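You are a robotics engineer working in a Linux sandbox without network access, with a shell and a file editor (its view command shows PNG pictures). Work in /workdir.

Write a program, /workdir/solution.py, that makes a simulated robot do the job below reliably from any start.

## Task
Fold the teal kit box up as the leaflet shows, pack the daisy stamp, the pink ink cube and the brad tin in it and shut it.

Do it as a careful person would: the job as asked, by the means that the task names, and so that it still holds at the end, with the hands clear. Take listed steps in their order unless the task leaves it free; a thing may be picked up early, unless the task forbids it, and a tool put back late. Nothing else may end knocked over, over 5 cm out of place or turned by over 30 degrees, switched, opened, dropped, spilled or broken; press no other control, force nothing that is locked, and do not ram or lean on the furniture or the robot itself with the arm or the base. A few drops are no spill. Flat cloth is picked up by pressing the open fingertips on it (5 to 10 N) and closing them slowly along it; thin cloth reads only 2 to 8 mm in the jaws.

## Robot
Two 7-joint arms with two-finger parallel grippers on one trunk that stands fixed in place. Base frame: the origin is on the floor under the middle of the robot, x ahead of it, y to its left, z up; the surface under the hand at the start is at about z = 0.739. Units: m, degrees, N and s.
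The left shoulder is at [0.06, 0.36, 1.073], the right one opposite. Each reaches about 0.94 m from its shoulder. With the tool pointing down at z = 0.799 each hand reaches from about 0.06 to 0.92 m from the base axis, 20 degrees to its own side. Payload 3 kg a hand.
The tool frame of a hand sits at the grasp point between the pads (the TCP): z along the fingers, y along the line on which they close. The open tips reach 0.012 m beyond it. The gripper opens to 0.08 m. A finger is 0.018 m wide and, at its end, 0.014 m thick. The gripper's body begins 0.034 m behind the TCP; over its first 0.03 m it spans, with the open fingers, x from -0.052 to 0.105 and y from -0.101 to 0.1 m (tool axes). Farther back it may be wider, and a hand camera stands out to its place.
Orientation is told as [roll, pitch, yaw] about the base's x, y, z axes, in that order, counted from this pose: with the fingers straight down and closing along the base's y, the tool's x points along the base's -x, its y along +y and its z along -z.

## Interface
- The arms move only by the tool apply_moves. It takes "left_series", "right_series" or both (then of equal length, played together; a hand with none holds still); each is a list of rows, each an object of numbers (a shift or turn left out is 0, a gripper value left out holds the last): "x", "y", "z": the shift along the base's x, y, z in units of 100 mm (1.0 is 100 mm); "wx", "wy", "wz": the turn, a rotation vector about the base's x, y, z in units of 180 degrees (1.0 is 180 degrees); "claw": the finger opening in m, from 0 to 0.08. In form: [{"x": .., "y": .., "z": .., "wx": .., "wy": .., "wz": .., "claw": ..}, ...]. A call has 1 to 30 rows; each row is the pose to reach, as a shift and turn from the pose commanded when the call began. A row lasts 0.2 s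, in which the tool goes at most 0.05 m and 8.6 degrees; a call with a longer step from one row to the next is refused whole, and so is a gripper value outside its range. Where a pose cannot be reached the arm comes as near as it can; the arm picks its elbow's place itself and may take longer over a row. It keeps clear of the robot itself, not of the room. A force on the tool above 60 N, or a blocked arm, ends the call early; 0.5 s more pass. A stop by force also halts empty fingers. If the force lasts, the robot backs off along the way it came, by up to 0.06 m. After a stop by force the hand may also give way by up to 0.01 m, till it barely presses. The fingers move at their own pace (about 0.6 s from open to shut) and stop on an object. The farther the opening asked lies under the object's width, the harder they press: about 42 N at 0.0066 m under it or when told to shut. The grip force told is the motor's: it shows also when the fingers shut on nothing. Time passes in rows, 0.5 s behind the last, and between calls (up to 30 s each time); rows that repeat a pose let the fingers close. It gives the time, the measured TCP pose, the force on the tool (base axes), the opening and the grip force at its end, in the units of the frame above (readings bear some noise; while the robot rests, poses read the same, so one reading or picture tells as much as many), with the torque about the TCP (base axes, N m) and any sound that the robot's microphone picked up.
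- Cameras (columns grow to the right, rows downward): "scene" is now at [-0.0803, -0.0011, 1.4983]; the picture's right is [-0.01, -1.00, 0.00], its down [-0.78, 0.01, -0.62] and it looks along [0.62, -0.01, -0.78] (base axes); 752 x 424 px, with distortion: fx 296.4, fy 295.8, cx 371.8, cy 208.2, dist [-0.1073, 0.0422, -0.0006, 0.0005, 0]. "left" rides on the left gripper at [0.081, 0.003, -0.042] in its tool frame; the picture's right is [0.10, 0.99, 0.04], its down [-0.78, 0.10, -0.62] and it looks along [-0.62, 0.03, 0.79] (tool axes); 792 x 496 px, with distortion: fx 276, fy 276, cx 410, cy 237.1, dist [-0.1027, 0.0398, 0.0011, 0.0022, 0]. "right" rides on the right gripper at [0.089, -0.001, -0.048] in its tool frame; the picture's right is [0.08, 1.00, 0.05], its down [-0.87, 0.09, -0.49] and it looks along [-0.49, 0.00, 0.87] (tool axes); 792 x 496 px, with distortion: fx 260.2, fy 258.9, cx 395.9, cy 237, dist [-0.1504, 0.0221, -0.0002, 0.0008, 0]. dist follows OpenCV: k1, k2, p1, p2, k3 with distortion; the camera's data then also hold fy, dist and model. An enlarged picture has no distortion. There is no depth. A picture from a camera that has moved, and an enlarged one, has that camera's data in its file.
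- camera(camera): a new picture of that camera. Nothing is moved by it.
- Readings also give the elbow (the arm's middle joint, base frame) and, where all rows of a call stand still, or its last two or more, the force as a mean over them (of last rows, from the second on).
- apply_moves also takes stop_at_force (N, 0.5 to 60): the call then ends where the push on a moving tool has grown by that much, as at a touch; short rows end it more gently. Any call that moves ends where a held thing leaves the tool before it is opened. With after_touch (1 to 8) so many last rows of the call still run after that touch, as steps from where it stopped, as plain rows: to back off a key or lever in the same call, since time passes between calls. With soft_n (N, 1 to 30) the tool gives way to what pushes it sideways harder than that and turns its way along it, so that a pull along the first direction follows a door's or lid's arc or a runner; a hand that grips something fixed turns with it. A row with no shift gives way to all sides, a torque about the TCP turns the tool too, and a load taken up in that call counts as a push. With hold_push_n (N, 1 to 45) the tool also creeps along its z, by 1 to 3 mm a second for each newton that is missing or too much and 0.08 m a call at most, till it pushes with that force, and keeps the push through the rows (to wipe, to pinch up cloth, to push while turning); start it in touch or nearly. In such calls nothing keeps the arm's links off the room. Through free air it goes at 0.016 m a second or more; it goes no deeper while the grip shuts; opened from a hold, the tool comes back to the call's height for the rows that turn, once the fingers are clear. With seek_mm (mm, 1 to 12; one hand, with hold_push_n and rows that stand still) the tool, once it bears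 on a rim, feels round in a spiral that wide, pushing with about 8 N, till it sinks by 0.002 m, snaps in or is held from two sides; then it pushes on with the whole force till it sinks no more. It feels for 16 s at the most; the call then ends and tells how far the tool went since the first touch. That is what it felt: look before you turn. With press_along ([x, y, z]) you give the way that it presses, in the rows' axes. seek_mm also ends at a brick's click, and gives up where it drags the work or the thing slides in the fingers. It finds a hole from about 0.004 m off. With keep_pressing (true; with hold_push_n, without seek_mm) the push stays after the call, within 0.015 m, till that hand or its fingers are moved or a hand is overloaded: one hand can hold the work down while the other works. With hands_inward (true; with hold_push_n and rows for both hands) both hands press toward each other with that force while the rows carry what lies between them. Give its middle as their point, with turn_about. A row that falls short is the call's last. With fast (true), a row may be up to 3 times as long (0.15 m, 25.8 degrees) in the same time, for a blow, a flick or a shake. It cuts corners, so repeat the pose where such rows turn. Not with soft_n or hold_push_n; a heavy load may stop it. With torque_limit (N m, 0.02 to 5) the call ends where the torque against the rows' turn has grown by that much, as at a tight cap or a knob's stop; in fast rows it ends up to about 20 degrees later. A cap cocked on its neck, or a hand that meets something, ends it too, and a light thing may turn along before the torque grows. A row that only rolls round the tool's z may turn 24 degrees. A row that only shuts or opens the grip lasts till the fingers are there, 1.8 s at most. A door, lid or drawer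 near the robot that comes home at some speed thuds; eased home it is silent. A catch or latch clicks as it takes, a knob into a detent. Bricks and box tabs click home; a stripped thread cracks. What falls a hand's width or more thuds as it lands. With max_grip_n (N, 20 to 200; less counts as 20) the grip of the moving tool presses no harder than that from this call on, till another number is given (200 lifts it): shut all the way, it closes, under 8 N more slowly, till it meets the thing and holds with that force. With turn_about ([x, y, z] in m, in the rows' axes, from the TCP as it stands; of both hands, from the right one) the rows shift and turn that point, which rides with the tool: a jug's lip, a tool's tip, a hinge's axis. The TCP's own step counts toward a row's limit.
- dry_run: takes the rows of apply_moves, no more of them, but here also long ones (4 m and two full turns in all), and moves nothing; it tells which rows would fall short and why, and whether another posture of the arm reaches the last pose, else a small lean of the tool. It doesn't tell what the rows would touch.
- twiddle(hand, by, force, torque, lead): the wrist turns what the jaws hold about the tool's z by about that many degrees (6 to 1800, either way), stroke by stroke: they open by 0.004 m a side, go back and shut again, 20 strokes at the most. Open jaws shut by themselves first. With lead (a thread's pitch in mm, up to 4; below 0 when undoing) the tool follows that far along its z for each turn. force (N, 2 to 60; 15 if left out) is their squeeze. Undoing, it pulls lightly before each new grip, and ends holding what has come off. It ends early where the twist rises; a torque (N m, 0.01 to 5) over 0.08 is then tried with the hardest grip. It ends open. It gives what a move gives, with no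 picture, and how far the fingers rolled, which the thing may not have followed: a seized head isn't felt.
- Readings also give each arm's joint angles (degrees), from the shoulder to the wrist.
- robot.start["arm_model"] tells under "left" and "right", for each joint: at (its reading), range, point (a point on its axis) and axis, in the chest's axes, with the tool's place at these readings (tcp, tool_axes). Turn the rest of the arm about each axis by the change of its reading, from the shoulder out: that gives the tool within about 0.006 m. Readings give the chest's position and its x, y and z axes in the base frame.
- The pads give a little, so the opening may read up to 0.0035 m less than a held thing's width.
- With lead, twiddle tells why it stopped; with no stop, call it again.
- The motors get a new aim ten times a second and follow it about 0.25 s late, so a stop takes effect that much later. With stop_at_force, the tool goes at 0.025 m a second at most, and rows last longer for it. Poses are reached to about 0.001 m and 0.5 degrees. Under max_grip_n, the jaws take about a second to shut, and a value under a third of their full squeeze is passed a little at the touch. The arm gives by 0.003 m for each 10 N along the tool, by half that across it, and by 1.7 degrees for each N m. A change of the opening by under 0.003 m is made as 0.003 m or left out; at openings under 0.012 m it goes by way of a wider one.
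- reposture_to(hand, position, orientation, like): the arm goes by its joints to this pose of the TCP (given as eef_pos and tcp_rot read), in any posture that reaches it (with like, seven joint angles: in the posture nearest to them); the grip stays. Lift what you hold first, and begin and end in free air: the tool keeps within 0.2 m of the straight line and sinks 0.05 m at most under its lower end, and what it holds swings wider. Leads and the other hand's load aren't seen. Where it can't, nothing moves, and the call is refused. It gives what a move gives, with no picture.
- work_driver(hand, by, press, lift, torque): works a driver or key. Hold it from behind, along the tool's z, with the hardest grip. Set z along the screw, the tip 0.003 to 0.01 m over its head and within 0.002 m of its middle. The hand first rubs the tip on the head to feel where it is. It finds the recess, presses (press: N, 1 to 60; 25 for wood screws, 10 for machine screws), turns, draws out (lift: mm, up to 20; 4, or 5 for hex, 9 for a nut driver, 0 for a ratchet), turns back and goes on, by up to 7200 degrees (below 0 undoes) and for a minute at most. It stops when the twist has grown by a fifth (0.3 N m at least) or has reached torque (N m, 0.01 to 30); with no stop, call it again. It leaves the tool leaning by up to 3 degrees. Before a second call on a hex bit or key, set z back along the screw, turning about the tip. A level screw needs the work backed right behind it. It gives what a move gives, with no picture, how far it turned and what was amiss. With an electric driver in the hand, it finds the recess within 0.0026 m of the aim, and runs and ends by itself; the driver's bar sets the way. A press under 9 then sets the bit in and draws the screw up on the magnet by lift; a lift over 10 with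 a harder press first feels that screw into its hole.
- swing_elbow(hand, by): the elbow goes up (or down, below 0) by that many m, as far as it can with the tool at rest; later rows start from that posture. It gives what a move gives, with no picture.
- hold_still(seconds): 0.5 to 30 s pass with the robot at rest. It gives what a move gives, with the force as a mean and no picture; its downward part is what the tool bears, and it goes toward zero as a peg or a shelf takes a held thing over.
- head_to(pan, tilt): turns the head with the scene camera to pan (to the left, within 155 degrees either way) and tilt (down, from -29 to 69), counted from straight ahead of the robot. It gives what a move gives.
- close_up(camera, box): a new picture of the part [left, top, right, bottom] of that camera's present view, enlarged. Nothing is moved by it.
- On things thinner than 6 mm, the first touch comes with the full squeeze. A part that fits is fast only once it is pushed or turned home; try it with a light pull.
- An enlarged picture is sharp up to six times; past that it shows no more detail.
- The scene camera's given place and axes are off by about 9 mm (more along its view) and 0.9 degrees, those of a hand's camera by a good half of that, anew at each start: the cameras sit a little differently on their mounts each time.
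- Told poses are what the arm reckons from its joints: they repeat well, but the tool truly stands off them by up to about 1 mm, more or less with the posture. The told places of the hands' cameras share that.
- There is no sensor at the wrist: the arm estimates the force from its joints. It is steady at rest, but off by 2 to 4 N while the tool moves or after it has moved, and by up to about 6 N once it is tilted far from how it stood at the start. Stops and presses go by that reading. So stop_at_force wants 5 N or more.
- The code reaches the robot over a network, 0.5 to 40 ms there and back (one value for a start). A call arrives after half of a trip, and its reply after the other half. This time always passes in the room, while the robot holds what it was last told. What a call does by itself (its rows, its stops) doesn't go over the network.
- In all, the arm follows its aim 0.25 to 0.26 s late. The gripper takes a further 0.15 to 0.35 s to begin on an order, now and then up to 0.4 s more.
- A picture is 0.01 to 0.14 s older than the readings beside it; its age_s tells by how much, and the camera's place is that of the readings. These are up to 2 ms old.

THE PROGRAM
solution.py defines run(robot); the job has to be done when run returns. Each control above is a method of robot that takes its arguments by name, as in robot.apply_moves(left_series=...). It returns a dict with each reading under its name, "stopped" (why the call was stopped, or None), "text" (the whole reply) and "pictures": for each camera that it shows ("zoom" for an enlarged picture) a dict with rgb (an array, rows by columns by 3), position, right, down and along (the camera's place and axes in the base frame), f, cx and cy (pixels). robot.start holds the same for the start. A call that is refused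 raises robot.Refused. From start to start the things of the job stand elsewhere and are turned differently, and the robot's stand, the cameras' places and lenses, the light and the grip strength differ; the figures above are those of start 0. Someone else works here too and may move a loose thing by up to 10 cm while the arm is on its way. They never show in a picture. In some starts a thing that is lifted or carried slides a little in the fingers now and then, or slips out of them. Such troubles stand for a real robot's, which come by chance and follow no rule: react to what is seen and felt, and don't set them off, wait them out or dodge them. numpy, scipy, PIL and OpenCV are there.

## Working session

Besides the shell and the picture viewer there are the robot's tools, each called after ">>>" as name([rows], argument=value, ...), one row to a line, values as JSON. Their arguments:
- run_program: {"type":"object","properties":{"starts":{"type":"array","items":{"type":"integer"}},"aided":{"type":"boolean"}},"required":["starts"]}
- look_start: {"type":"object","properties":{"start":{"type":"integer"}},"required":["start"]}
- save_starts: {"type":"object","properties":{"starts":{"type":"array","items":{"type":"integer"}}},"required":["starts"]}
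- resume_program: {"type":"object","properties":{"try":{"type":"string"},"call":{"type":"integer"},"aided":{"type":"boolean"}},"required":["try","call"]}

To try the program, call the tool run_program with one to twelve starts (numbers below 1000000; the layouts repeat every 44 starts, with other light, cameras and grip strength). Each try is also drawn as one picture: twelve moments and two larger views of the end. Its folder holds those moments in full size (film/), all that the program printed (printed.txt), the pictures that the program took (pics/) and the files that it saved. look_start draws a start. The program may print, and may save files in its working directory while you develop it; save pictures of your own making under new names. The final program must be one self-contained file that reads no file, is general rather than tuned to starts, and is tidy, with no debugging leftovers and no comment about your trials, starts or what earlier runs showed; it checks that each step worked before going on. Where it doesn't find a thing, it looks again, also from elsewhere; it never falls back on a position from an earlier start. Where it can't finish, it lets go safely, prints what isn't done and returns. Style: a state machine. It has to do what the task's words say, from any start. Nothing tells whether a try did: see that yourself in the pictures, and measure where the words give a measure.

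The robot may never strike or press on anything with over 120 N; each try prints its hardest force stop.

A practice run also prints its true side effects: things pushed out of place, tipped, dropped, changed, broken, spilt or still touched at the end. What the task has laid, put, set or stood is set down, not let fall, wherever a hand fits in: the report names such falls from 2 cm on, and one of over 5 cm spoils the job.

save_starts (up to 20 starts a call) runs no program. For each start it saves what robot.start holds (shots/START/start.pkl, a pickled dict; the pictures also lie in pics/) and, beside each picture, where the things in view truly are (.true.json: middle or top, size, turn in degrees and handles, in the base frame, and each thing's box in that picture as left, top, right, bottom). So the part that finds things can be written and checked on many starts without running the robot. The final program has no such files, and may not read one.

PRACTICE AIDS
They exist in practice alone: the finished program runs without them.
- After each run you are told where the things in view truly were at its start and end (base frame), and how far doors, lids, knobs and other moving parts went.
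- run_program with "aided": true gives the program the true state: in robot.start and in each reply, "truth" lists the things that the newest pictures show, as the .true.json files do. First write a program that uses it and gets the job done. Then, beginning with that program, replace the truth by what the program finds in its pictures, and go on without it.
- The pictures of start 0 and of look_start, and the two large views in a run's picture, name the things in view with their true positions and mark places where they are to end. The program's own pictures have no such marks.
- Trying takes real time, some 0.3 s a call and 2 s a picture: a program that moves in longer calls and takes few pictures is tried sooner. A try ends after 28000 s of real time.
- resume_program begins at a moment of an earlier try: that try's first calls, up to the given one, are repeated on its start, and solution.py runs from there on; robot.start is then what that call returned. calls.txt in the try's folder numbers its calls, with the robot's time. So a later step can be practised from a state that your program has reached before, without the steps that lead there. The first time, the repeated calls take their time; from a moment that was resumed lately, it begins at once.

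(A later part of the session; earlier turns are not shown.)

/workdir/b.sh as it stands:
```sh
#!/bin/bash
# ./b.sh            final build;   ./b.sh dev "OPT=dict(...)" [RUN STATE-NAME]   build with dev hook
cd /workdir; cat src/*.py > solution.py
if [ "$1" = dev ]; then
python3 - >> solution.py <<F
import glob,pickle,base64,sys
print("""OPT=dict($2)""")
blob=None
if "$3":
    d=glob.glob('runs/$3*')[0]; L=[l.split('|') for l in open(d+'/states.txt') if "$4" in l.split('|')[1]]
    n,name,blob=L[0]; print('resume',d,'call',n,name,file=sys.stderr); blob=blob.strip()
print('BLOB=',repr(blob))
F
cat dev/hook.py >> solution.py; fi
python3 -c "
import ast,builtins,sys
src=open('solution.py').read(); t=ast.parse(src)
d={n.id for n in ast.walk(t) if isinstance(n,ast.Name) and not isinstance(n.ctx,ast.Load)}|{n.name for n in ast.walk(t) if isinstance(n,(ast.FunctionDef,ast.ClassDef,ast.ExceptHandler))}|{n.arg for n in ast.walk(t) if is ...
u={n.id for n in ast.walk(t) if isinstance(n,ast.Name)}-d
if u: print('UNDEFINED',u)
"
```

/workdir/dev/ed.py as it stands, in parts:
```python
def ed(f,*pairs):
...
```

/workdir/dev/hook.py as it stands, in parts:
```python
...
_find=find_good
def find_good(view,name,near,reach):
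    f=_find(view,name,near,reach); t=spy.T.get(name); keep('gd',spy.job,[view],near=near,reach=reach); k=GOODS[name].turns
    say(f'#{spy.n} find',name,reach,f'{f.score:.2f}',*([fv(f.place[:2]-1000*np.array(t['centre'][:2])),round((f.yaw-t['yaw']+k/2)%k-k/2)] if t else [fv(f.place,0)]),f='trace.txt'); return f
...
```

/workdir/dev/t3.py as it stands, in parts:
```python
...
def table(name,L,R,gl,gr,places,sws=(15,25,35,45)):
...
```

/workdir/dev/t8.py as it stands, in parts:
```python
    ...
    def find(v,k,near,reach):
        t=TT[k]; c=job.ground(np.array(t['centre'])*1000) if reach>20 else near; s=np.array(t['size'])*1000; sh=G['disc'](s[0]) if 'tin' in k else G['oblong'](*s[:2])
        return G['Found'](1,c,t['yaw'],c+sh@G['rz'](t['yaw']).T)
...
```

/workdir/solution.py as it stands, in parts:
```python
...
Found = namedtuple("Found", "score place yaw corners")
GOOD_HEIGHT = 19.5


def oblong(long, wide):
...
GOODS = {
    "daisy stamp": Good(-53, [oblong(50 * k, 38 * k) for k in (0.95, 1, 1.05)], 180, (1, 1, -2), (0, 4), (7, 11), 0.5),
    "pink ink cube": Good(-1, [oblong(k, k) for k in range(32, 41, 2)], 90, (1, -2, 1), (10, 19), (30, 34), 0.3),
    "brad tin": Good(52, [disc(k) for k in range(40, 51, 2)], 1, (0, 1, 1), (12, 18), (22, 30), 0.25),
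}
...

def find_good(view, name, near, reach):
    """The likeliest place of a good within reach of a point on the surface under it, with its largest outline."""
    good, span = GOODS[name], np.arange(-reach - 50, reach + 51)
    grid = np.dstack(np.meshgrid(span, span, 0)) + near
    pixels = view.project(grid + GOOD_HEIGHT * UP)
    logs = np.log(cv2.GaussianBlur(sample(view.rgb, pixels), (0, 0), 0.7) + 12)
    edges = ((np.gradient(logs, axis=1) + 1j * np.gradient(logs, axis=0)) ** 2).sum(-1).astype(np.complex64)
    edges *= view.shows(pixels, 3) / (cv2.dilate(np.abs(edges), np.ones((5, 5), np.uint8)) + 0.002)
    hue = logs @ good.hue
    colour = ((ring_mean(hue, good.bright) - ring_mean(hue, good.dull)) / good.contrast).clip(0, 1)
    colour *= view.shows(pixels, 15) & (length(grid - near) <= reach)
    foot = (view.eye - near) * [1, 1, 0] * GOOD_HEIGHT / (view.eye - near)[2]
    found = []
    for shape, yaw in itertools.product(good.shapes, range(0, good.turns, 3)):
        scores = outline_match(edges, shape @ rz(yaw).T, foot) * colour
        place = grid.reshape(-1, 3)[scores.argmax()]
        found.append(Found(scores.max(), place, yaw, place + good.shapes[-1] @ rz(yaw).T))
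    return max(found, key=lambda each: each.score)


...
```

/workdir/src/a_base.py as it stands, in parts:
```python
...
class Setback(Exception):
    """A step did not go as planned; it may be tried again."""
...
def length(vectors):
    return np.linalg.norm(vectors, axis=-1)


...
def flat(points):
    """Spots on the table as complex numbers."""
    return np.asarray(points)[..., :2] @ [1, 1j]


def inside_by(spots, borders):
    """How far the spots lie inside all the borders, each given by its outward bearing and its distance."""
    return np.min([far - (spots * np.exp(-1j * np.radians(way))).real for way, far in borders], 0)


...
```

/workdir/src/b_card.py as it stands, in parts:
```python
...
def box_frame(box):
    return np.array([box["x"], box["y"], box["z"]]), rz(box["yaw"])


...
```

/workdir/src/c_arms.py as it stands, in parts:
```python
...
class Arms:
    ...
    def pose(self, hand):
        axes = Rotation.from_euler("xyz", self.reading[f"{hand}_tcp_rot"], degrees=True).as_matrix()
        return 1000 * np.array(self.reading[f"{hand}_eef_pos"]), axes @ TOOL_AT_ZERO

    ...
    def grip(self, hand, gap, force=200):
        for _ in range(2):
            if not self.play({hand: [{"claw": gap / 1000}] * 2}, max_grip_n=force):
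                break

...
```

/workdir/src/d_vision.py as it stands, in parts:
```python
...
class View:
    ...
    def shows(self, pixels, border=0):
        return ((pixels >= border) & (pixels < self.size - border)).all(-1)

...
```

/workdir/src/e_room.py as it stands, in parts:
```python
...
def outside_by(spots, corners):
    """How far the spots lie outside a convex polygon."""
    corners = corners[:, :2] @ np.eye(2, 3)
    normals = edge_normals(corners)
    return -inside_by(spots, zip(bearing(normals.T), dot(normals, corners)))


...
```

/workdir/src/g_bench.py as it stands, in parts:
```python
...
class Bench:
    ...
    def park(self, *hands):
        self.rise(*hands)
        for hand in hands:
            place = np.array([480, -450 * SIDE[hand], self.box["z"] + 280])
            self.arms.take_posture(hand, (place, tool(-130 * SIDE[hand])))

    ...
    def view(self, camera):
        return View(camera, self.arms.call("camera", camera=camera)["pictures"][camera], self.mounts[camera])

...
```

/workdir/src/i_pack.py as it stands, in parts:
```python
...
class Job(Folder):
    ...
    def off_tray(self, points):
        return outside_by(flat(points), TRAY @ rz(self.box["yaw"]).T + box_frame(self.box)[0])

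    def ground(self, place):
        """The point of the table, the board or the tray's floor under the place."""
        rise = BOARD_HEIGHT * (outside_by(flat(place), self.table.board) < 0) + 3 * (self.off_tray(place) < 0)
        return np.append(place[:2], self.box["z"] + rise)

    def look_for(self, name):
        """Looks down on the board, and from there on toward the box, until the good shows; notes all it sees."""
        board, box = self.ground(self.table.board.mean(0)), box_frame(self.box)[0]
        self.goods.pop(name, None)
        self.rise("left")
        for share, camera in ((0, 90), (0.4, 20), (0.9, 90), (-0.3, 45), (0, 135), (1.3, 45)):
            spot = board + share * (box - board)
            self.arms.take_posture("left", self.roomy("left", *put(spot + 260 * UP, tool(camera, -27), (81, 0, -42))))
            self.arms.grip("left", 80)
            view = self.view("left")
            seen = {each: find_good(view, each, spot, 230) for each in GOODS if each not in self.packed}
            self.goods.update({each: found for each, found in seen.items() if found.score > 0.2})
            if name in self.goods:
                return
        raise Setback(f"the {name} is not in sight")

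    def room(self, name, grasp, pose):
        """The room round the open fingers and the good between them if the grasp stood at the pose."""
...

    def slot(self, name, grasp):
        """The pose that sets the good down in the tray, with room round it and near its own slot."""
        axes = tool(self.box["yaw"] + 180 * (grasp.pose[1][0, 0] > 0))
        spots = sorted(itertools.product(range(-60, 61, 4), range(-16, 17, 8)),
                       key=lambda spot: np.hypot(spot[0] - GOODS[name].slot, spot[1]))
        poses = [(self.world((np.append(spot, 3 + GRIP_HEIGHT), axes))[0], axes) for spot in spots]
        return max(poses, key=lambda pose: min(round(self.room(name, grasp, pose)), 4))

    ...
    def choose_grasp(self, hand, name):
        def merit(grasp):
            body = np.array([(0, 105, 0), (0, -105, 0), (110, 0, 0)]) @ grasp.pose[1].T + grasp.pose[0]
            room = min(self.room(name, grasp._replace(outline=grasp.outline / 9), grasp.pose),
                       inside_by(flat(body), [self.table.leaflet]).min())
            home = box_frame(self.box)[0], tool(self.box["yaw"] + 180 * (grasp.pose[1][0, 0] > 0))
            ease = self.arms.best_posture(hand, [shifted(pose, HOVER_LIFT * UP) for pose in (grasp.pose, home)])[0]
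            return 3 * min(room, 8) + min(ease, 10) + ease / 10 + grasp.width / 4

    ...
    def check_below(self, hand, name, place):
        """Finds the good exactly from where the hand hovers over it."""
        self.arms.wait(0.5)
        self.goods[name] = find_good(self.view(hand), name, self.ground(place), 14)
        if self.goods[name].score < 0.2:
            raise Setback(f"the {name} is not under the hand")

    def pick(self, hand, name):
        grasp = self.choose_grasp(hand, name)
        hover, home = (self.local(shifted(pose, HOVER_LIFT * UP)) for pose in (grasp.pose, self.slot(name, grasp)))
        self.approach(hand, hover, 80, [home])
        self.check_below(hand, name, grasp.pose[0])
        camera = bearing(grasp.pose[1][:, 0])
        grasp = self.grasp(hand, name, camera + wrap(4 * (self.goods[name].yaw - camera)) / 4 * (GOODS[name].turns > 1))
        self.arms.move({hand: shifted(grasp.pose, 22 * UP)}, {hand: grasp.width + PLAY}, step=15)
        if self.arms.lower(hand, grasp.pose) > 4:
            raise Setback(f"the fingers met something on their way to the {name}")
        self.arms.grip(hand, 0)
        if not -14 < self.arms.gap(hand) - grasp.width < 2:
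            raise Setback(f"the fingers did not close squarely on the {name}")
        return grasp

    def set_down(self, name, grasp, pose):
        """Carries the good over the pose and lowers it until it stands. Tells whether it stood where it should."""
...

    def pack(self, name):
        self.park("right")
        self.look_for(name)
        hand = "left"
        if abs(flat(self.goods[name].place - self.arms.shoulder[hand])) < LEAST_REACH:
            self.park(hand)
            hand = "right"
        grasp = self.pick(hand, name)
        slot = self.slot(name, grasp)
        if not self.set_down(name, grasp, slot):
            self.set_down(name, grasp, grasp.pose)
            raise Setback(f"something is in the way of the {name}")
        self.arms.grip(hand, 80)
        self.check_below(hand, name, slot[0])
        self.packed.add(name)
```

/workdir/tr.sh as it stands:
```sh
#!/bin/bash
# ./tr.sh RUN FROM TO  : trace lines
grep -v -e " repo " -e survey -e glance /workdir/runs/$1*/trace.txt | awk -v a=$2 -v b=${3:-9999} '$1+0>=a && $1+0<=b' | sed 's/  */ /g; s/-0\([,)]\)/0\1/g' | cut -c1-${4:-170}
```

View /tmp/a.png

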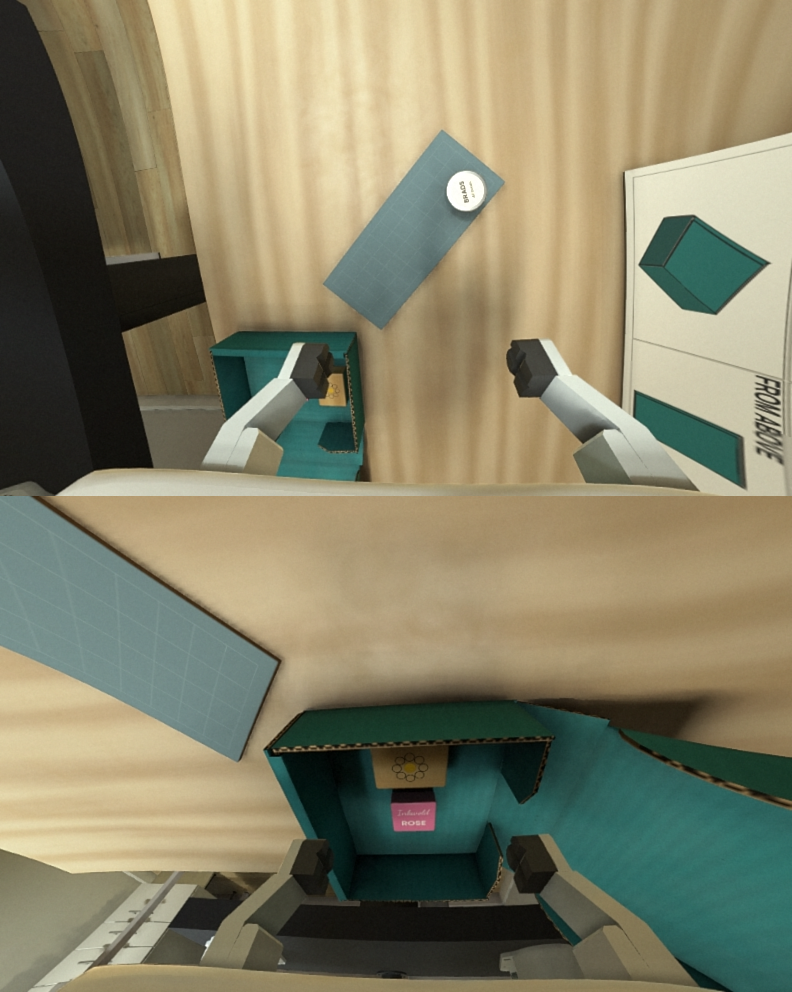

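```bash
cd /workdir && cat > /tmp/s.py <<'E'
import glob,re,numpy as np,collections
D=collections.defaultdict(list)
for f in sorted(glob.glob('runs/0[5-7]*/trace.txt')):
    for l in open(f):
        m=re.match(r'#(\d+) find (.*?) (\d+) ([\d.-]+) \(([-\d.]+),([-\d.]+)\) (-?\d+)',l)
        if m:
            e=np.hypot(float(m[5]),float(m[6])); s=float(m[4])
            D[m[2],m[3],e<10].append(s)
            if (e<10 and s<0.42) or (e>=10 and s>0.15): print(f[5:22],l.strip())
        else:
            m=re.match(r'#(\d+) find (.*?) (\d+) ([\d.-]+) ',l)
            if m: D[m[2],m[3],None].append(float(m[4]))
for k in sorted(D,key=str): print(k,len(D[k]),np.round(np.percentile(D[k],[0,2,10,50,100]),2))
E
python3 /tmp/s.py; grep -h "slipped" runs/0[5-7]*/log.txt runs/0[5-7]*/printed.txt | sort | uniq -c; grep -l "slipped" runs/0[5-7]*/printed.txt
```

```text
050_start0/trace. #610 find brad tin 14 0.36 (1.4,0.9) 0
050_start12/trace #605 find brad tin 14 0.32 (-0.6,0.4) 0
050_start33/trace #596 find brad tin 14 0.40 (0.7,-0.6) 0
050_start7/trace. #568 find brad tin 14 0.37 (0.7,-0.2) 0
052_start45/trace #496 find brad tin 14 0.36 (-0.4,0.7) 0
052_start5/trace. #511 find brad tin 14 0.30 (0.8,-1.1) 0
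052_start50/trace #508 find brad tin 14 0.35 (-1.0,-1.3) 0
052_start61/trace #506 find brad tin 14 0.37 (1.5,0.2) 0
052_start75/trace #503 find brad tin 14 0.36 (-0.9,0.9) 0
053_start0/trace. #530 find brad tin 14 0.35 (2.0,1.9) 0
053_start12/trace #509 find brad tin 14 0.32 (0.2,-0.5) 0
053_start16/trace #564 find brad tin 14 0.38 (0.2,-0.6) 0
053_start18/trace #492 find brad tin 14 0.35 (-1.0,3.1) 0
053_start2/trace. #529 find brad tin 14 0.32 (1.5,-0.6) 0
054_start163670/t #513 find brad tin 14 0.38 (-1.7,1.0) 0
054_start163670/t #524 find brad tin 14 0.35 (0.3,-1.3) 0
054_start42266/tr #529 find brad tin 14 0.39 (4.0,-2.2) 0
054_start517375/t #545 find brad tin 14 0.38 (1.0,0.2) 0
054_start536483/t #534 find brad tin 14 0.34 (1.3,-0.1) 0
054_start671775/t #550 find brad tin 14 0.33 (1.5,0.1) 0
054_start676758/t #534 find brad tin 14 0.35 (-0.3,0.4) 0
054_start75225/tr #501 find brad tin 14 0.41 (2.0,1.0) 0
054_start764657/t #508 find brad tin 14 0.36 (1.0,-1.0) 0
055_start1089/tra #544 find brad tin 14 0.40 (0.0,-1.5) 0
055_start210357/t #532 find brad tin 14 0.38 (-0.3,0.4) 0
055_start32024/tr #504 find brad tin 14 0.37 (1.1,-0.5) 0
055_start460932/t #512 find brad tin 14 0.40 (1.1,0.4) 0
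055_start538459/t #493 find daisy stamp 14 0.41 (-1.2,-0.2) 0
055_start538459/t #547 find brad tin 14 0.41 (-2.2,1.8) 0
055_start538459/t #558 find brad tin 14 0.35 (-1.6,1.0) 0
055_start678447/t #554 find brad tin 14 0.30 (1.5,1.4) 0
055_start699753/t #548 find brad tin 14 0.40 (1.7,-1.3) 0
055_start827737/t #521 find brad tin 14 0.38 (0.6,-1.2) 0
055_start845998/t #520 find brad tin 14 0.32 (-1.0,1.0) 0
055_start845998/t #530 find brad tin 14 0.35 (-0.0,-0.2) 0
060_start137298/t #512 find pink ink cube 14 0.61 (15.8,1.0) 0
060_start137298/t #529 find brad tin 14 0.34 (-0.2,3.0) 0
060_start137298/t #539 find brad tin 14 0.37 (0.7,1.1) 0
060_start226605/t #553 find brad tin 14 0.37 (-0.1,-0.2) 0
060_start335512/t #509 find brad tin 14 0.39 (0.2,-0.1) 0
060_start413030/t #596 find brad tin 14 0.39 (1.5,-0.4) 0
060_start448184/t #515 find brad tin 14 0.40 (-0.2,0.6) 0
060_start483840/t #565 find brad tin 14 0.32 (1.1,-1.3) 0
060_start63773/tr #531 find brad tin 14 0.41 (0.6,0.9) 0
060_start701505/t #473 find daisy stamp 14 0.40 (-1.7,-0.6) -1
060_start837675/t #431 find daisy stamp 14 0.39 (-0.4,-0.7) 0
060_start964370/t #597 find brad tin 14 0.41 (1.0,-0.6) 0
065_start251076/t #482 find brad tin 14 0.32 (0.5,0.2) 0
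065_start321509/t #438 find pink ink cube 230 0.34 (0.8,-1.6) 1
065_start321509/t #452 find daisy stamp 14 0.37 (-1.2,-1.2) 2
065_start321509/t #465 find pink ink cube 230 0.28 (1.8,-1.6) 1
065_start321509/t #507 find brad tin 14 0.34 (0.7,-0.2) 0
065_start41/trace #521 find brad tin 14 0.37 (-0.6,-0.9) 0
065_start419229/t #518 find brad tin 14 0.38 (0.7,0.9) 0
065_start420857/t #521 find brad tin 14 0.33 (1.4,0.7) 0
065_start643246/t #524 find brad tin 14 0.30 (4.0,-2.0) 0
065_start643246/t #534 find brad tin 14 0.27 (1.2,1.3) 0
065_start644206/t #508 find brad tin 14 0.38 (1.2,-0.5) 0
065_start665371/t #514 find brad tin 14 0.39 (-0.7,0.8) 0
065_start745800/t #491 find brad tin 14 0.38 (0.4,1.3) 0
072_start146684/t #517 find pink ink cube 230 0.26 (53.7,-1.1) 0
072_start146684/t #521 find pink ink cube 14 0.25 (52.7,-4.1) 0
072_start146684/t #538 find pink ink cube 230 0.28 (53.7,-1.1) 0
072_start146684/t #542 find pink ink cube 14 0.25 (51.7,-4.1) 0
072_start146684/t #559 find pink ink cube 230 0.27 (54.7,-1.1) 0
072_start146684/t #563 find pink ink cube 14 0.25 (52.7,-3.1) 0
072_start146684/t #580 find pink ink cube 230 0.26 (34.7,51.9) -3
072_start146684/t #598 find pink ink cube 230 0.27 (54.7,-1.1) 0
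072_start146684/t #602 find pink ink cube 14 0.24 (52.7,5.9) 0
072_start181259/t #636 find brad tin 14 0.35 (0.4,0.0) 0
072_start227645/t #621 find brad tin 14 0.34 (0.4,0.1) 0
072_start368319/t #522 find brad tin 14 0.35 (1.3,0.4) 0
072_start413225/t #571 find brad tin 14 0.37 (1.1,-2.8) 0
072_start796392/t #543 find brad tin 14 0.41 (-2.3,0.7) 0
072_start796392/t #553 find brad tin 14 0.37 (-0.8,0.4) 0
072_start828134/t #514 find brad tin 14 0.31 (-0.5,2.6) 0
072_start828134/t #524 find brad tin 14 0.38 (0.3,1.2) 0
('brad tin', '14', None) 50 [0.29 0.32 0.36 0.46 0.7 ]
('brad tin', '14', np.True_) 161 [0.27 0.3  0.34 0.45 0.62]
('brad tin', '230', None) 74 [0.62 0.63 0.74 0.79 0.88]
('brad tin', '230', np.True_) 251 [0.68 0.7  0.74 0.8  0.89]
('daisy stamp', '14', None) 48 [0.4  0.4  0.45 0.6  0.7 ]
('daisy stamp', '14', np.True_) 156 [0.37 0.41 0.46 0.55 0.72]
('daisy stamp', '230', None) 24 [0.47 0.51 0.6  0.74 0.83]
('daisy stamp', '230', np.True_) 79 [0.53 0.57 0.63 0.72 0.8 ]
('pink ink cube', '14', None) 48 [0.5  0.5  0.52 0.6  0.74]
('pink ink cube', '14', np.False_) 6 [0.   0.02 0.12 0.25 0.61]
('pink ink cube', '14', np.True_) 155 [0.46 0.49 0.52 0.58 0.79]
('pink ink cube', '230', None) 48 [0.51 0.54 0.71 0.76 0.81]
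('pink ink cube', '230', np.False_) 5 [0.26 0.26 0.26 0.27 0.28]
('pink ink cube', '230', np.True_) 159 [0.28 0.44 0.68 0.74 0.83]
      1 #452 SETBACK the daisy stamp slipped out of the fingers ['pack:1514', 'set_down:1502']
      1 #475 SETBACK the daisy stamp slipped out of the fingers ['pack:1514', 'set_down:1502']
      1 #478 SETBACK the pink ink cube slipped out of the fingers ['pack:1498', 'set_down:1486']
      1 #503 SETBACK the brad tin slipped out of the fingers ['pack:1528', 'set_down:1516']
      1 #503 SETBACK the pink ink cube slipped out of the fingers ['pack:1563', 'set_down:1547']
      1 #518 SETBACK the pink ink cube slipped out of the fingers ['pack:1528', 'set_down:1516']
      1 #537 SETBACK the brad tin slipped out of the fingers ['pack:1520', 'set_down:1508']
      1 #568 SETBACK the brad tin slipped out of the fingers ['pack:1528', 'set_down:1516']
      3 Setback in the state act: the brad tin slipped out of the fingers
      3 Setback in the state act: the daisy stamp slipped out of the fingers
      4 Setback in the state act: the pink ink cube slipped out of the fingers
runs/054_start676758/printed.txt
runs/055_start538459/printed.txt
runs/056_start610801/printed.txt
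runs/060_start413030/printed.txt
runs/061_start467173/printed.txt
runs/062_start674471/printed.txt
runs/066_start757576/printed.txt
runs/072_start146684/printed.txt
```

```bash
cd /workdir && for r in 054_start676758 055_start538459 056_start610801 060_start413030 061_start467173; do echo "--- $r"; grep -B3 -A8 "slipped" runs/$r/log.txt | grep -v survey | cut -c1-120; done; grep -A12 "== pack" runs/060_start137298/log.txt | grep -v survey | head -20; cat src/a_base.py; cat dev/t8.py
```

```text
--- 054_start676758
#465 846s == pack the pink ink cube
477   pink ink cube (494,46,754) 162.0 t0 rel (-6,9,-70)
#478 SETBACK the pink ink cube slipped out of the fingers ['pack:1498', 'set_down:1486']
#488 882s == pack the pink ink cube
#515 926s == pack the brad tin
#543 968s == shut the lid
#572 END 1027s RS=89 LS=89 RFE=90 LFE=90 RBE=90 LBE=90 FW=89 WT=88 IW=91 BW=87 LID=93 RW=88 LW=88 FL=86
--- 055_start538459
#439 808s == pack the daisy stamp
451   daisy stamp (680,147,747) -97.0 t0 rel (36,49,-65)
#452 SETBACK the daisy stamp slipped out of the fingers ['pack:1514', 'set_down:1502']
#462 849s == pack the daisy stamp
474   daisy stamp (588,19,741) -93.0 t0 rel (28,36,-71)
#475 SETBACK the daisy stamp slipped out of the fingers ['pack:1514', 'set_down:1502']
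#485 889s == pack the daisy stamp
#512 938s == pack the pink ink cube
#539 984s == pack the brad tin
#567 1028s == shut the lid
--- 056_start610801
#496 893s == pack the pink ink cube
#524 936s == pack the brad tin
#537 SETBACK the brad tin slipped out of the fingers ['pack:1520', 'set_down:1508']
#547 967s == pack the brad tin
#575 1007s == shut the lid
#604 END 1069s
--- 060_start413030
#505 934s == pack the pink ink cube
517   pink ink cube (537,75,751) 141.0 t5 rel (15,47,-70)
518   pink ink cube (538,76,750) 141.0 t0 rel (62,138,-70)
#518 SETBACK the pink ink cube slipped out of the fingers ['pack:1528', 'set_down:1516']
#528 969s == pack the pink ink cube
#555 1012s == pack the brad tin
567   brad tin (532,162,756) 111.0 t0 rel (34,56,-64)
#568 SETBACK the brad tin slipped out of the fingers ['pack:1528', 'set_down:1516']
#578 1045s == pack the brad tin
#605 1085s == shut the lid
#634 END 1145s RS=89 LS=89 RFE=90 LFE=90 RBE=89 LBE=89 FW=89 WT=91 IW=88 BW=88 LID=93 RW=88 LW=88 FL=87
--- 061_start467173
#463 855s == pack the pink ink cube
#490 899s == pack the brad tin
#503 SETBACK the brad tin slipped out of the fingers ['pack:1528', 'set_down:1516']
#513 931s == pack the brad tin
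#541 972s == shut the lid
#570 END 1037s
#467 869s == pack the daisy stamp
#494 919s == pack the pink ink cube
#521 962s == pack the brad tin
#548 1003s == shut the lid
563   daisy stamp (529,-74,760) 0.0 t0 rel (52,-106,-67)
563   pink ink cube (473,-76,761) 90.0 t0 rel (-4,-108,-66)
563   brad tin (426,-75,759) -179.0 t0 rel (-51,-107,-68)
#577 END 1070s RS=89 LS=89 RFE=90 LFE=90 RBE=89 LBE=89 FW=89 WT=90 IW=89 BW=88 LID=93 RW=88 LW=88 FL=86
"""Folds the teal kit box, packs the stamp, the ink cube and the tin in it and shuts it.

Lengths are in mm, angles in degrees. A pose is a pair (position, rotation matrix). The box frame lies on
the table under the middle of the box's floor, with y toward the lid and z up.
"""
import contextlib
import itertools
from collections import Counter, namedtuple
from functools import partial

import cv2
import numpy as np
from scipy.optimize import least_squares
from scipy.spatial.distance import cdist
from scipy.spatial.transform import Rotation

SIDE = {"left": -1, "right": 1}
HAND = {-1: "left", 1: "right"}
UP = np.array([0.0, 0.0, 1.0])


class Setback(Exception):
    """A step did not go as planned; it may be tried again."""


class OutOfReach(Setback):
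    """An arm stopped short of a pose without having touched anything."""


# ---------------------------------------------------------------------------------------------- geometry

def sind(angle):
    return np.sin(np.radians(angle))


def cosd(angle):
    return np.cos(np.radians(angle))


def wrap(angle):
    return (angle + 180) % 360 - 180


def bearing(vector):
    return np.degrees(np.arctan2(vector[1], vector[0]))


def length(vectors):
    return np.linalg.norm(vectors, axis=-1)


def unit(vectors):
    return vectors / np.maximum(length(vectors), 1e-9)[..., None]


def dot(a, b):
    return (a * b).sum(-1)


def turn(vector):
    return Rotation.from_rotvec(np.radians(vector)).as_matrix()


def turn_vector(matrix):
    return np.degrees(Rotation.from_matrix(matrix).as_rotvec())


def rx(angle):
    return turn([angle, 0, 0])


def ry(angle):
    return turn([0, angle, 0])


def rz(angle):
    return turn([0, 0, angle])


def heading(angle):
    return np.array([cosd(angle), sind(angle), 0.0])


def flat(points):
    """Spots on the table as complex numbers."""
    return np.asarray(points)[..., :2] @ [1, 1j]


def inside_by(spots, borders):
    """How far the spots lie inside all the borders, each given by its outward bearing and its distance."""
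    return np.min([far - (spots * np.exp(-1j * np.radians(way))).real for way, far in borders], 0)


def around(corners, spacing):
    """Points along a closed polygon."""
    corners = np.asarray(corners, float)
    return np.concatenate([np.linspace(a, b, int(length(b - a) / spacing) + 1, endpoint=False)
                           for a, b in zip(corners, np.roll(corners, -1, 0))])


def mirrored(half):
    return half + [(-x, y) for x, y in half[::-1]]


import sys; sys.path.insert(0,'/workdir/dev'); A=sys.argv[1:]; sys.argv=sys.argv[:1]
from mock2 import *
import time
for n in map(int,A):
    m=Mock(n); m.room=ROOMS[n]; job=G['Job'](m); job.box=dict(m.room['box']); T=job.table=G['Table'].__new__(G['Table']); vars(T).update(m.room); T.things=[T.board]; T.wall=(T.end[0],T.end[1]+30); job.arms.wall=T.wall; m.worst={}
    job.box.update({k:90 for k in G['PANELS']},back=40,lid=0,flap=55,x=400,y=-100,yaw=-105); job.box.update(zip(G['PLACE'],job.way_to(G['PACK_SITE'])[-1]))
    job.view=lambda *a:None; TT=truth(n); job.park('left','right')
    def find(v,k,near,reach):
        t=TT[k]; c=job.ground(np.array(t['centre'])*1000) if reach>20 else near; s=np.array(t['size'])*1000; sh=G['disc'](s[0]) if 'tin' in k else G['oblong'](*s[:2])
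        return G['Found'](1,c,t['yaw'],c+sh@G['rz'](t['yaw']).T)
    G['find_good']=find; out=[]; cg=job.choose_grasp
    def choose(h,k):
        g=cg(h,k); job.arms.gap=lambda h:g.width-4; s=job.slot(k,g); out.append(f"{h[0]} cam{G['bearing'](g.pose[1][:,0]):.0f} w{g.width:.0f} r{job.room(k,g._replace(outline=g.outline/9),g.pose):.0f} s{job.local(s)[0][0]:.0f}/{job.room(k,g,s):.0f}"); TT[k]['yaw2']=TT[k]['yaw']+G['bearing'](s[1][:,0])-G['bearing'](g.pose[1][:,0]); return g
    job.choose_grasp=choose; sd=job.set_down
    def setd(k,*a): TT[k]['yaw']=TT[k]['yaw2']; return sd(k,*a)
    job.set_down=setd; t0=time.time()
    for k in G['GOODS']:
        m.worst={}
        try: job.pack(k)
        except G['Setback'] as e: out.append(str(e))
        out+=[f'[{q} {v[0]} {v[1]}]' for q,v in m.worst.items() if v[0]<LIM[q]]
    print(n,' | '.join(out))
```

```bash
cd /workdir && grep -n "def outside_by" -A8 src/*.py && cat dev/ed.py && cat > /tmp/e.py <<'E'
from ed import ed
ed('f_goods',
'''def find_good(view, name, near, reach):
    """The likeliest place of a good within reach of a point on the surface under it, with its largest outline."""
''','''def find_good(view, name, near, reach, taken):
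    """The likeliest place of a good, with its largest outline.

    It is sought within reach of a point on the surface under it, but not inside the outlines that are taken.
    """
''',
'''    colour *= view.shows(pixels, 15) & (length(grid - near) <= reach)
''','''    colour *= view.shows(pixels, 15) & (length(grid - near) <= reach)
    for outline in taken:
        colour *= outside_by(flat(grid), outline) > 0
''',
'''GOOD_HEIGHT = 19.5
''','''GOOD_HEIGHT = 19.5
FAINT_SCORE, CLEAR_SCORE = 0.2, 0.45
''')
ed('i_pack',
'''    def look_for(self, name):
        """Looks down on the board, and from there on toward the box, until the good shows; notes all it sees."""
        board, box = self.ground(self.table.board.mean(0)), box_frame(self.box)[0]
        self.goods.pop(name, None)
''','''    def find(self, view, name, near, reach):
        return find_good(view, name, near, reach, [self.goods[each].corners for each in self.packed])

    def look_for(self, name):
        """Looks down on the board, and from there on toward the box, until the good shows clearly.

        Notes the best sight of each good that is still to be packed.
        """
        board, box = self.ground(self.table.board.mean(0)), box_frame(self.box)[0]
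        self.goods = {each: self.goods[each] for each in self.packed}
        best = dict.fromkeys(GOODS.keys() - self.packed, FAINT_SCORE)
''',
'''            seen = {each: find_good(view, each, spot, 230) for each in GOODS if each not in self.packed}
            self.goods.update({each: found for each, found in seen.items() if found.score > 0.2})
            if name in self.goods:
                return
        raise Setback(f"the {name} is not in sight")
''','''            for each in best:
                found = self.find(view, each, spot, 230)
                if found.score > best[each]:
                    best[each], self.goods[each] = found.score, found
            if best[name] > CLEAR_SCORE:
                break
        if name not in self.goods:
            raise Setback(f"the {name} is not in sight")
''',
'''    def slot(self, name, grasp):
''','''    def finger_room(self, name, grasp):
        return self.room(name, grasp._replace(outline=grasp.outline / 9), grasp.pose)

    def slot(self, name, grasp):
''',
'''            room = min(self.room(name, grasp._replace(outline=grasp.outline / 9), grasp.pose),
                       inside_by(flat(body), [self.table.leaflet]).min())
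''','''            room = min(self.finger_room(name, grasp), inside_by(flat(body), [self.table.leaflet]).min())
''',
'''        self.goods[name] = find_good(self.view(hand), name, self.ground(place), 14)
        if self.goods[name].score < 0.2:
''','''        self.goods[name] = self.find(self.view(hand), name, self.ground(place), 14)
        if self.goods[name].score < FAINT_SCORE:
''',
'''    def pick(self, hand, name):
        grasp = self.choose_grasp(hand, name)
''','''    def pick(self, name, grasp):
        hand = grasp.hand
''',
'''    def pack(self, name):
        self.park("right")
''','''    def pack(self, name):
        """Puts the good in its slot. One that has slipped into the tray where no fingers fit stays there."""
        self.park("right")
''',
'''        grasp = self.pick(hand, name)
        slot = self.slot(name, grasp)
        if not self.set_down(name, grasp, slot):
            self.set_down(name, grasp, grasp.pose)
            raise Setback(f"something is in the way of the {name}")
        self.arms.grip(hand, 80)
        self.check_below(hand, name, slot[0])
        self.packed.add(name)
''','''        grasp = self.choose_grasp(hand, name)
        if self.off_tray(grasp.pose[0]) > 0 or self.finger_room(name, grasp) > 0:
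            grasp = self.pick(name, grasp)
            slot = self.slot(name, grasp)
            if not self.set_down(name, grasp, slot):
                self.set_down(name, grasp, grasp.pose)
                raise Setback(f"something is in the way of the {name}")
            self.arms.grip(hand, 80)
            self.check_below(hand, name, slot[0])
        self.packed.add(name)
''')
E
cd dev && PYTHONPATH=. python3 /tmp/e.py; cd ..; sed -i 's/^def find_good(view,name,near,reach):/def find_good(view,name,near,reach,taken):/; s/f=_find(view,name,near,reach);/f=_find(view,name,near,reach,taken);/' dev/hook.py; sed -i 's/def find(v,k,near,reach):/def find(v,k,near,reach,taken):/' dev/t8.py; ./tr.sh 072_start719565 140 160 200; cat src/h_job.py
```

```text
src/e_room.py:19:def outside_by(spots, corners):
src/e_room.py-20-    """How far the spots lie outside a convex polygon."""
src/e_room.py-21-    corners = corners[:, :2] @ np.eye(2, 3)
src/e_room.py-22-    normals = edge_normals(corners)
src/e_room.py-23-    return -inside_by(spots, zip(bearing(normals.T), dot(normals, corners)))
src/e_room.py-24-
src/e_room.py-25-
src/e_room.py-26-def slide(start, end, count):
src/e_room.py-27-    """Places from start to end along which the middle of the card goes straight."""
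def ed(f,*pairs):
    p='/workdir/'+(f if '/' in f else 'src/'+f.replace('.py','')+'.py'); s=open(p).read()
    for a,b in zip(pairs[::2],pairs[1::2]):
        if isinstance(a,tuple):
            i=s.index(a[0]); j=s.index(a[1],i) if a[1] else len(s); s=s[:i]+b+s[j:]
        elif a not in s: print('MISSING in',f,':',a[:70])
        else: s=s.replace(a,b)
    open(p,'w').write(s)
144 crease:1269 R(157.4,-0.2,86.9)F(1,0,-2)g0 | 
145 crease:1270 hold R(157.5,-0.1,86.9)F(1,0,-2)g0 | 
147 crease:1271 R(157.4,-0.1,43.8)F(0,-1,1)g0 | 
148 crease:1271 R(158.0,-0.2,14.1)F(2,1,0)g0 | 
149 crease:1271 R(158.1,-0.4,14.2)F(2,1,0)g0 | 
150 crease:1271 R(158.3,-0.7,12.1)F(1,-2,-1)g10 | stopped in row 7 (right hand): the force on the tool passed its limit at 60 N (the readings are from 
151 R(158.4,-0.5,61.9)F(3,1,-2)g0 | 
152 R(214.2,2.0,215.2)F(3,0,-3)g0 | 
# ---------------------------------------------------------------------------------------------- folding

SIDES_SITE = Site((-120, -100, -80), {hand: [(s * 130, 190), (s * 190, 0), (s * 74, -118)] for hand, s in SIDE.items()},
                  FLOOR + mirrored([(165, 0), (100, 230)]), mirrored([(172, -14), (172, 14)]))
FRONT_SITE = Site((-200, -175, -145), {"left": [(-52, -220), (-105, -110), (-52, -57)], "right": [(0, 180), (115, 0)]},
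                  FLOOR + [(0, 140), (-52, -200)], [(-52, -210), (-52, -245)])
BACK_SITE = Site((-150, -135, -110), {"right": [(0, -68), (0, 300)]}, FLOOR + [(0, 200)], [(0, 400)])
LID_SITE = Site((-130, -105, -60), {"left": [(-80, 200), (-170, 212)], "right": [(170, 212), (45, 350), (0, -68)]},
                mirrored([(150, 212), (45, 320), (60, 0)]), mirrored([(162, 212), (45, 335)]) + [(45, 385)])
PACK_SITE = Site((-195, -183, -180), {"left": mirrored([(55, 0)]), "right": [(55, 300), (55, 200)]},
                 mirrored([(110, -100), (110, 100)]), [(0, 470), (0, -100)])
SPREAD = 34.0


def rising(angle):
    """The way that starts along the box's y and is turned up by the angle."""
    return np.array([0, cosd(angle), sind(angle)])


def front_grasp(tilt=0.0):
    """The grasp on the front wall while the tray is tilted back about the back wall's crease."""
    return compose(pivot(BACK_HINGE, rx(-tilt)), (np.array([0, FRONT_Y, 30.0]), tool(0)))


def front_finger(point, lean=0.0, aside=0.0, inner=False):
    """Puts the outer or the inner edge of the left hand's leading fingertip at a point, in line with the left tab."""
    axes = rx(lean) @ tool(180, aside)
    edge = (-SPREAD / 2 if inner else SPREAD / 2 + FINGER) * np.sign(axes[1, 1])
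    return put(np.add(point, (-52, 0, 0)), axes, (5 * (aside > 0), edge, TIP))


def on_inner_wall(front, top, far, off=HALF_CARD):
    """A point on the outside of the inner wall, with the front wall and the wall's top folded by these angles."""
    return (np.array([0, -71.6, HALF_CARD]) + 49.1 * rising(180 - front) + 6.7 * rising(180 - front - top / 2)
            + far * rising(180 - front - top) + off * rising(270 - front - top))


def on_lid(slope):
    """The open right hand pushes the lid, which rises at the slope; at last its rear finger backs the back wall."""
    wall = np.interp(slope, [30, 45, 90, 125], [30, 40, 70, 90])
    far = np.interp(slope, [90, 128, 152, 180], [122, 85, 70, 73])
    point = BACK_HINGE + WALL * rising(wall) + far * rising(slope) + HALF_CARD * rising(slope - 90)
    if slope < 152:
        lean = np.interp(slope, [40, 90, 128, 152], [25, 42, 42, 38])
    else:
        lean = np.degrees(np.arccos(min((73.6 - point[1]) / 80, 0.96)))
    return put(point, rx(-lean) @ tool(0), (0, np.interp(180 - slope - lean, [-6, 6], [40, 40 + FINGER]), TIP))


def on_flap(slope, fold):
    """The left fingertips on the outside of the flap, folded that far under the lid."""
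    point = BACK_HINGE + WALL * UP + LID * rising(slope) + 28 * rising(slope + fold) + 5.5 * rising(slope + fold - 90)
    return put_corner(np.maximum(point, (0, -np.inf, 66)), tool(90, -58), (0, 1, 0))


class Folder(Bench):
    """The folds of the leaflet."""

    def catch_edge(self, hand, beside):
        """Sets the back of a finger firmly against a flat edge; beside gives its pose by distance and height."""
        self.go(hand, [beside(7, 40), beside(7, 4)], step=25)
        self.go(hand, [beside(5, 0.3), beside(-7, 0.3)], step=1.3)
        if length(self.arms.force(hand)[:2]) < 5:
            raise Setback("the finger did not catch the edge of the card")

    def crease(self, hand, name, along, top, holder, sideways=False):
        """Folds a panel up from the table to the top angle and holds it there, so that the crease sets.

        The back of a finger first catches the panel's edge and lifts it; the finger then goes under it and pushes.
        """
        panel = PANELS[name]
        out = np.cross(UP, np.append(panel.axis, 0))
        hinge = np.append(panel.hinge, 0) + along * np.abs(np.append(panel.axis, 0))
        width = ((panel.outline - hinge) @ out).max()

        def back(far, height, lean=0.0):
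            axes = turn(lean * np.cross(UP, out)) @ tool(0 if sideways else -90)
            return put_back(hinge + far * out + height * UP, axes, -out)

        def tip(far, height, lean=12.0):
            if sideways:
                return back(far, height, 0.8 * lean)
            return put_corner(hinge + far * out + height * UP, tool(bearing(out), lean), -out)

        def arc(angle, far, off):
            return far * cosd(angle) + off * sind(angle), HALF_CARD + far * sind(angle) - off * cosd(angle)

        def lifting(angle, short):
            return back(*arc(angle, width - short, 1.2), np.interp(angle, [0, 25, 70], [0, 3, 15]))

        def pushing(angle):
            lean, depth = np.interp(angle, [90, 130], [12, 26]), np.interp(angle, [50, 100], [8, 11])
            far, height = np.add(arc(angle, width, HALF_CARD), arc(max(angle, 90 - lean), -depth, rounding))
            return tip(far, max(height - HALF_CARD, rounding + 3.5), lean)

        rounding, other = 0 if sideways else 4, HAND[-SIDE[hand]]
        self.arms.reserve(other, [self.world(put(*holder[:2]))])
        self.approach(hand, back(width + 8, 75), 0, [back(width, 0), tip(width, 8), pushing(top), tip(45, 75)])
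        self.glance(hand)
        hinge = hinge + UP * self.feel_table(hand, back(width + 8, 0))
        self.go(hand, back(width + (8 if sideways else 30), 75))
        self.hold(other, *holder)
        self.box["lid"] = 0
        self.glance(hand)
        if self.box[name] < 22:
            self.catch_edge(hand, lambda off, height: back(width + off, height))
            self.go(hand, [lifting(min(angle, 60), 8.5) for angle in (2, 4, 7, *range(10, 86, 5))])
            self.go(hand, [lifting(48, 6), lifting(36, 2), lifting(28, -4), back(width + 10, 16)])
        self.go(hand, [tip(width + 10, 16), tip(width + 10, rounding + 6), tip(width + 10, rounding + 4)])
        self.go(hand, [tip(width + 5, rounding + 3.5), *map(pushing, np.linspace(18, top, 22))])
        self.arms.wait(8)
        self.go(hand, [*map(pushing, np.linspace(top, 0.45 * top, 10)), tip(45, 75)])
        self.box[name] = 0.6 * top

    def raise_side(self, hand):
        s = SIDE[hand]
        if max(self.box["left side"], self.box["right side"]) < 10:
            self.slide_blank(SIDES_SITE)
        self.crease(hand, f"{hand} side", 0, 138, ((-25 * s, 0, 3), tool(90 + 90 * s, 10), 60))

    def turn_ears(self, hand):
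        """Takes each ear of a side between the fingers and turns it far enough round to spring back square."""
        s, ends = SIDE[hand], {-1: f"{hand} front ear", 1: f"{hand} back ear"}
        lean = 90 - self.box[f"{hand} side"]

        def fork(e, angle, up=0):
            axes = ry(s * np.interp(angle, [0, 70, 140], [lean, 5, 0])) @ rz(s * e * angle)
            fingers = tool(90 - 90 * s - 90 * s * e, np.interp(angle, [20, 70], [10, 0]) * (e < 0))
            return compose((np.array([s * 86.5, e * 68.2, HALF_CARD]), axes), (np.array([0, e * 44, 40 + up]), fingers))

        if abs(wrap(self.box["yaw"] - SIDES_SITE.yaws[1])) > 35:
            self.drag_to(SIDES_SITE)
        self.hold(HAND[-s], (-96 * s, 190, 3), tool(90 + 90 * s, 16), 56, 24)
        for e, name in ends.items():
            start = self.box[name]
            if start < 82:
                self.rise(hand)
                self.approach(hand, fork(e, start, 45), 36, [fork(e, 75), fork(e, 150)])
                self.glance(hand)
                self.go(hand, fork(e, start), step=20)
                self.arms.grip(hand, 5)
                self.go(hand, [fork(e, angle) for angle in np.linspace(start, 150, 24)])
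                self.arms.wait(9)
                self.go(hand, [fork(e, angle) for angle in np.linspace(150, 88, 10)])
                self.arms.grip(hand, 30)
                self.go(hand, fork(e, 88, 50))
                self.box[name] = 88

    def lift_front(self):
        """Bends the far end of the front wall up from the table, so that a finger gets under it."""
        def lifting(front, far):
            return front_finger(on_inner_wall(front, min(20, 2 * front), far, 1.2) + ground * UP, front / 8)

        self.drag_to(FRONT_SITE)
        self.approach("left", front_finger((0, -186, 75)), SPREAD, [front_finger((0, -186, 0))])
        self.glance("left")
        ground = self.feel_table("left", front_finger((0, -186, 0)))
        self.go("left", front_finger((0, -186, 75)))
        self.hold("right", (0, 135, 3), tool(90, 12), 80)
        self.glance("left")
        self.catch_edge("left", lambda off, height: front_finger((0, -178 - off, ground + height)))
        self.go("left", [lifting(min(front, 30), 42) for front in (0.6, 1.4, *np.arange(2.5, 43, 2.5))])
        self.go("left", [lifting(22, 45), lifting(15, 50), lifting(12, 56), front_finger((0, -188, 25))])
        self.box.update({"front": 2, "top": 9})

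    def lock_front(self):
        """Raises the front wall, rolls it over the ears and presses its tabs into the slots.

        Meanwhile the right hand bears on the back ears and draws them together, which brings the sides upright.
        """
        def astride(y, height):
            return put((-50, y, height), tool(180))

        def rolling(front, top, off=HALF_CARD):
            lean = np.clip((front + top - 140) / 3, 0, 15)
            return front_finger(on_inner_wall(front, top, max(42 - 0.15 * front, 36.5), off), max(lean, 3), lean)

        if self.locked:
            self.arms.clicks = self.box["inner"] = 0
            self.survey("front", "top")
        self.drag_to(FRONT_SITE)
        start, rolled = self.box["front"], self.box["top"] + 12
        inside = [front_finger((0, -74, height), 15, 15, inner=True) for height in (36, 14)]
        self.approach("left", front_finger((0, -188, 75)), SPREAD, [inside[-1], astride(-61, 10)])
        self.glance("left")
        self.hold("right", (0, 77, RIM - 1), tool(90, 10), 80, 20)
        self.arms.press("right", 28, gap=72, rows=6)
        if start < 25:
            self.go("left", [front_finger((0, *yz)) for yz in ((-188, 25), (-188, 8), (-185, 5), (-174, 5))], step=25)
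            self.go("left", [rolling(a, max(min(25, 2 * a), 5 + a / 2)) for a in np.linspace(4, 90, 20)])
        else:
            self.go("left", [rolling(start, rolled, off) for off in (40, 15)], step=25)
            self.go("left", [rolling(a, max(rolled, 5 + a / 2)) for a in np.linspace(start, 90, 12)])
        self.go("left", [rolling(90, max(a, rolled)) for a in range(55, 96, 5)])
        self.go("left", inside, step=2)
        self.rise("right")
        self.go("left", astride(-74 + SPREAD / 2, 18), step=3, swing=4)
        self.go("left", astride(-61, 18), 25)
        self.go("left", astride(-61, 10), step=2)
        for height in (10, 3, 10, 3):
            self.go("left", astride(-66, height), 0, step=1)
            self.arms.grip("left", 0)
            if self.arms.gap("left") < 6:
                raise Setback("the front wall did not come up with the finger")
            if self.arms.gap("left") < 11:
                self.arms.grip("left", 0, force=20)
                for force in (18, 31, 43):
                    if not self.locked:
                        self.arms.press("left", force, rows=7, keep=False)
                self.go("left", astride(-66, 8), step=3)
            self.arms.grip("left", 24)
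            if self.locked:
                self.arms.press("left", 30, rows=15, keep=False)
                self.box["front"] = 90
                return
        self.go("left", astride(-50, 25), 60, step=3)
        raise Setback("the tabs did not click into their slots")

    def tilt_tray(self, start, end):
        self.go("right", [shifted(front_grasp(tilt), -0.7 * sind(tilt) * UP) for tilt in np.linspace(start, end, 18)])

    def raise_back(self):
        """Creases the back wall by standing the tray on it, and leaves the tray tilted, with the lid on the table."""
        places = self.way_to(BACK_SITE)
        self.pinch(front_grasp(), [self.moved(front_grasp(tilt), places[-1]) for tilt in (0, 45, 88)])
        self.steer({"right": front_grasp()}, places)
        self.tilt_tray(0, 88)
        self.arms.wait(8)
        self.tilt_tray(88, 0)
        self.box["back"] = 44
        self.steer({"right": front_grasp()}, self.way_to(LID_SITE))
        self.tilt_tray(0, 44)
        self.box["tipped"] = True
        self.unpinch(front_grasp(44))

    def fold_wing(self, hand):
        s = SIDE[hand]
        self.crease(hand, f"{hand} wing", 212, 153, ((-35 * s, 200, 3), tool(90 + 90 * s, 12), 20))

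    def fold_flap(self):
        self.crease("right", "flap", 48, 104, ((-40, 205, 3), tool(180, 12), 20), sideways=True)

    def set_upright(self):
        tilt = self.box["back"] * self.box["tipped"]
        places = self.way_to(PACK_SITE)
        self.pinch(front_grasp(tilt), self.carried(front_grasp(), places))
        self.tilt_tray(tilt, 0)
        self.box["tipped"] = False
        self.steer({"right": front_grasp()}, places)
        self.unpinch(front_grasp())

    def shut(self):
        """The left hand holds the tray and then tucks the flap in while the right hand brings the lid down."""
        def over_front(y, height):
            return put_corner((0, y, height), tool(90, -58), -UP)

        start, fold = self.box["back"] + self.box["lid"] - 8, min(self.box["flap"], 54) - 16
        self.hold("left", (0, FRONT_Y, RIM), tool(90, -58), 40, 18)
        self.approach("right", shifted(on_lid(start), (0, 35, 60)), 80, [on_lid(slope) for slope in (90, 150, 180)])
        self.go("right", [shifted(on_lid(start), (0, 35, 0)), on_lid(start)], step=20)
        self.go("right", [on_lid(slope) for slope in np.linspace(start, 128, 16)])
        self.go("right", [on_lid(slope) for slope in np.linspace(128, 151, 12)])
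        self.go("left", over_front(FRONT_Y, 64), step=3)
        self.go("left", [over_front(-125, 64), shifted(on_flap(151, fold), (0, -45, 8))], step=15)
        self.go("left", [on_flap(151, angle) for angle in np.linspace(fold, 108, 12)], step=6)
        self.arms.move({"right": [self.world(on_lid(slope)) for slope in (153, 156, 159)],
                        "left": [self.world(on_flap(slope, 108)) for slope in (153, 156, 159)]})
        if self.go("right", [on_lid(slope) for slope in (161, 164, 167, 170)], guard=18):
            self.go("right", on_lid(145), step=5)
            raise Setback("the flap did not go in")
        self.go("left", shifted(on_flap(159, 108), (0, -40, 10)))
        self.go("right", [on_lid(slope) for slope in np.linspace(170, 181, 7)], guard=25)
        self.arms.wait(8)
        self.go("right", shifted(on_lid(180), (0, 15, 80)), step=20)
        self.box.update({"back": 90, "lid": 90, "flap": 90, "left wing": 90, "right wing": 90})
```

```bash
cd /workdir && sed -i 's/n,name,blob=L\[0\]/n,name,blob=L[${5:-0}]/' b.sh && ./b.sh dev "cheat=0" 072_start146684 "pink ink" 1 && cd dev && python3 t8.py 0 12 32 41; cd ..
```

```text
0 l cam-126 w50 r14 s-52/7 | l cam165 w35 r50 s0/15 | l cam-67 w43 r161 s52/10
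12 l cam-163 w50 r35 s-52/7 | l cam-5 w38 r33 s0/13 | l cam-84 w47 r95 s52/8
32 l cam48 w50 r28 s-52/7 | l cam125 w35 r37 s0/15 | l cam124 w45 r132 s52/9
41 r cam-19 w50 r33 s-52/7 | l cam121 w36 r50 s0/14 | l cam108 w42 r186 s52/10resume runs/072_start146684 call 513 pack the pink ink cube
```

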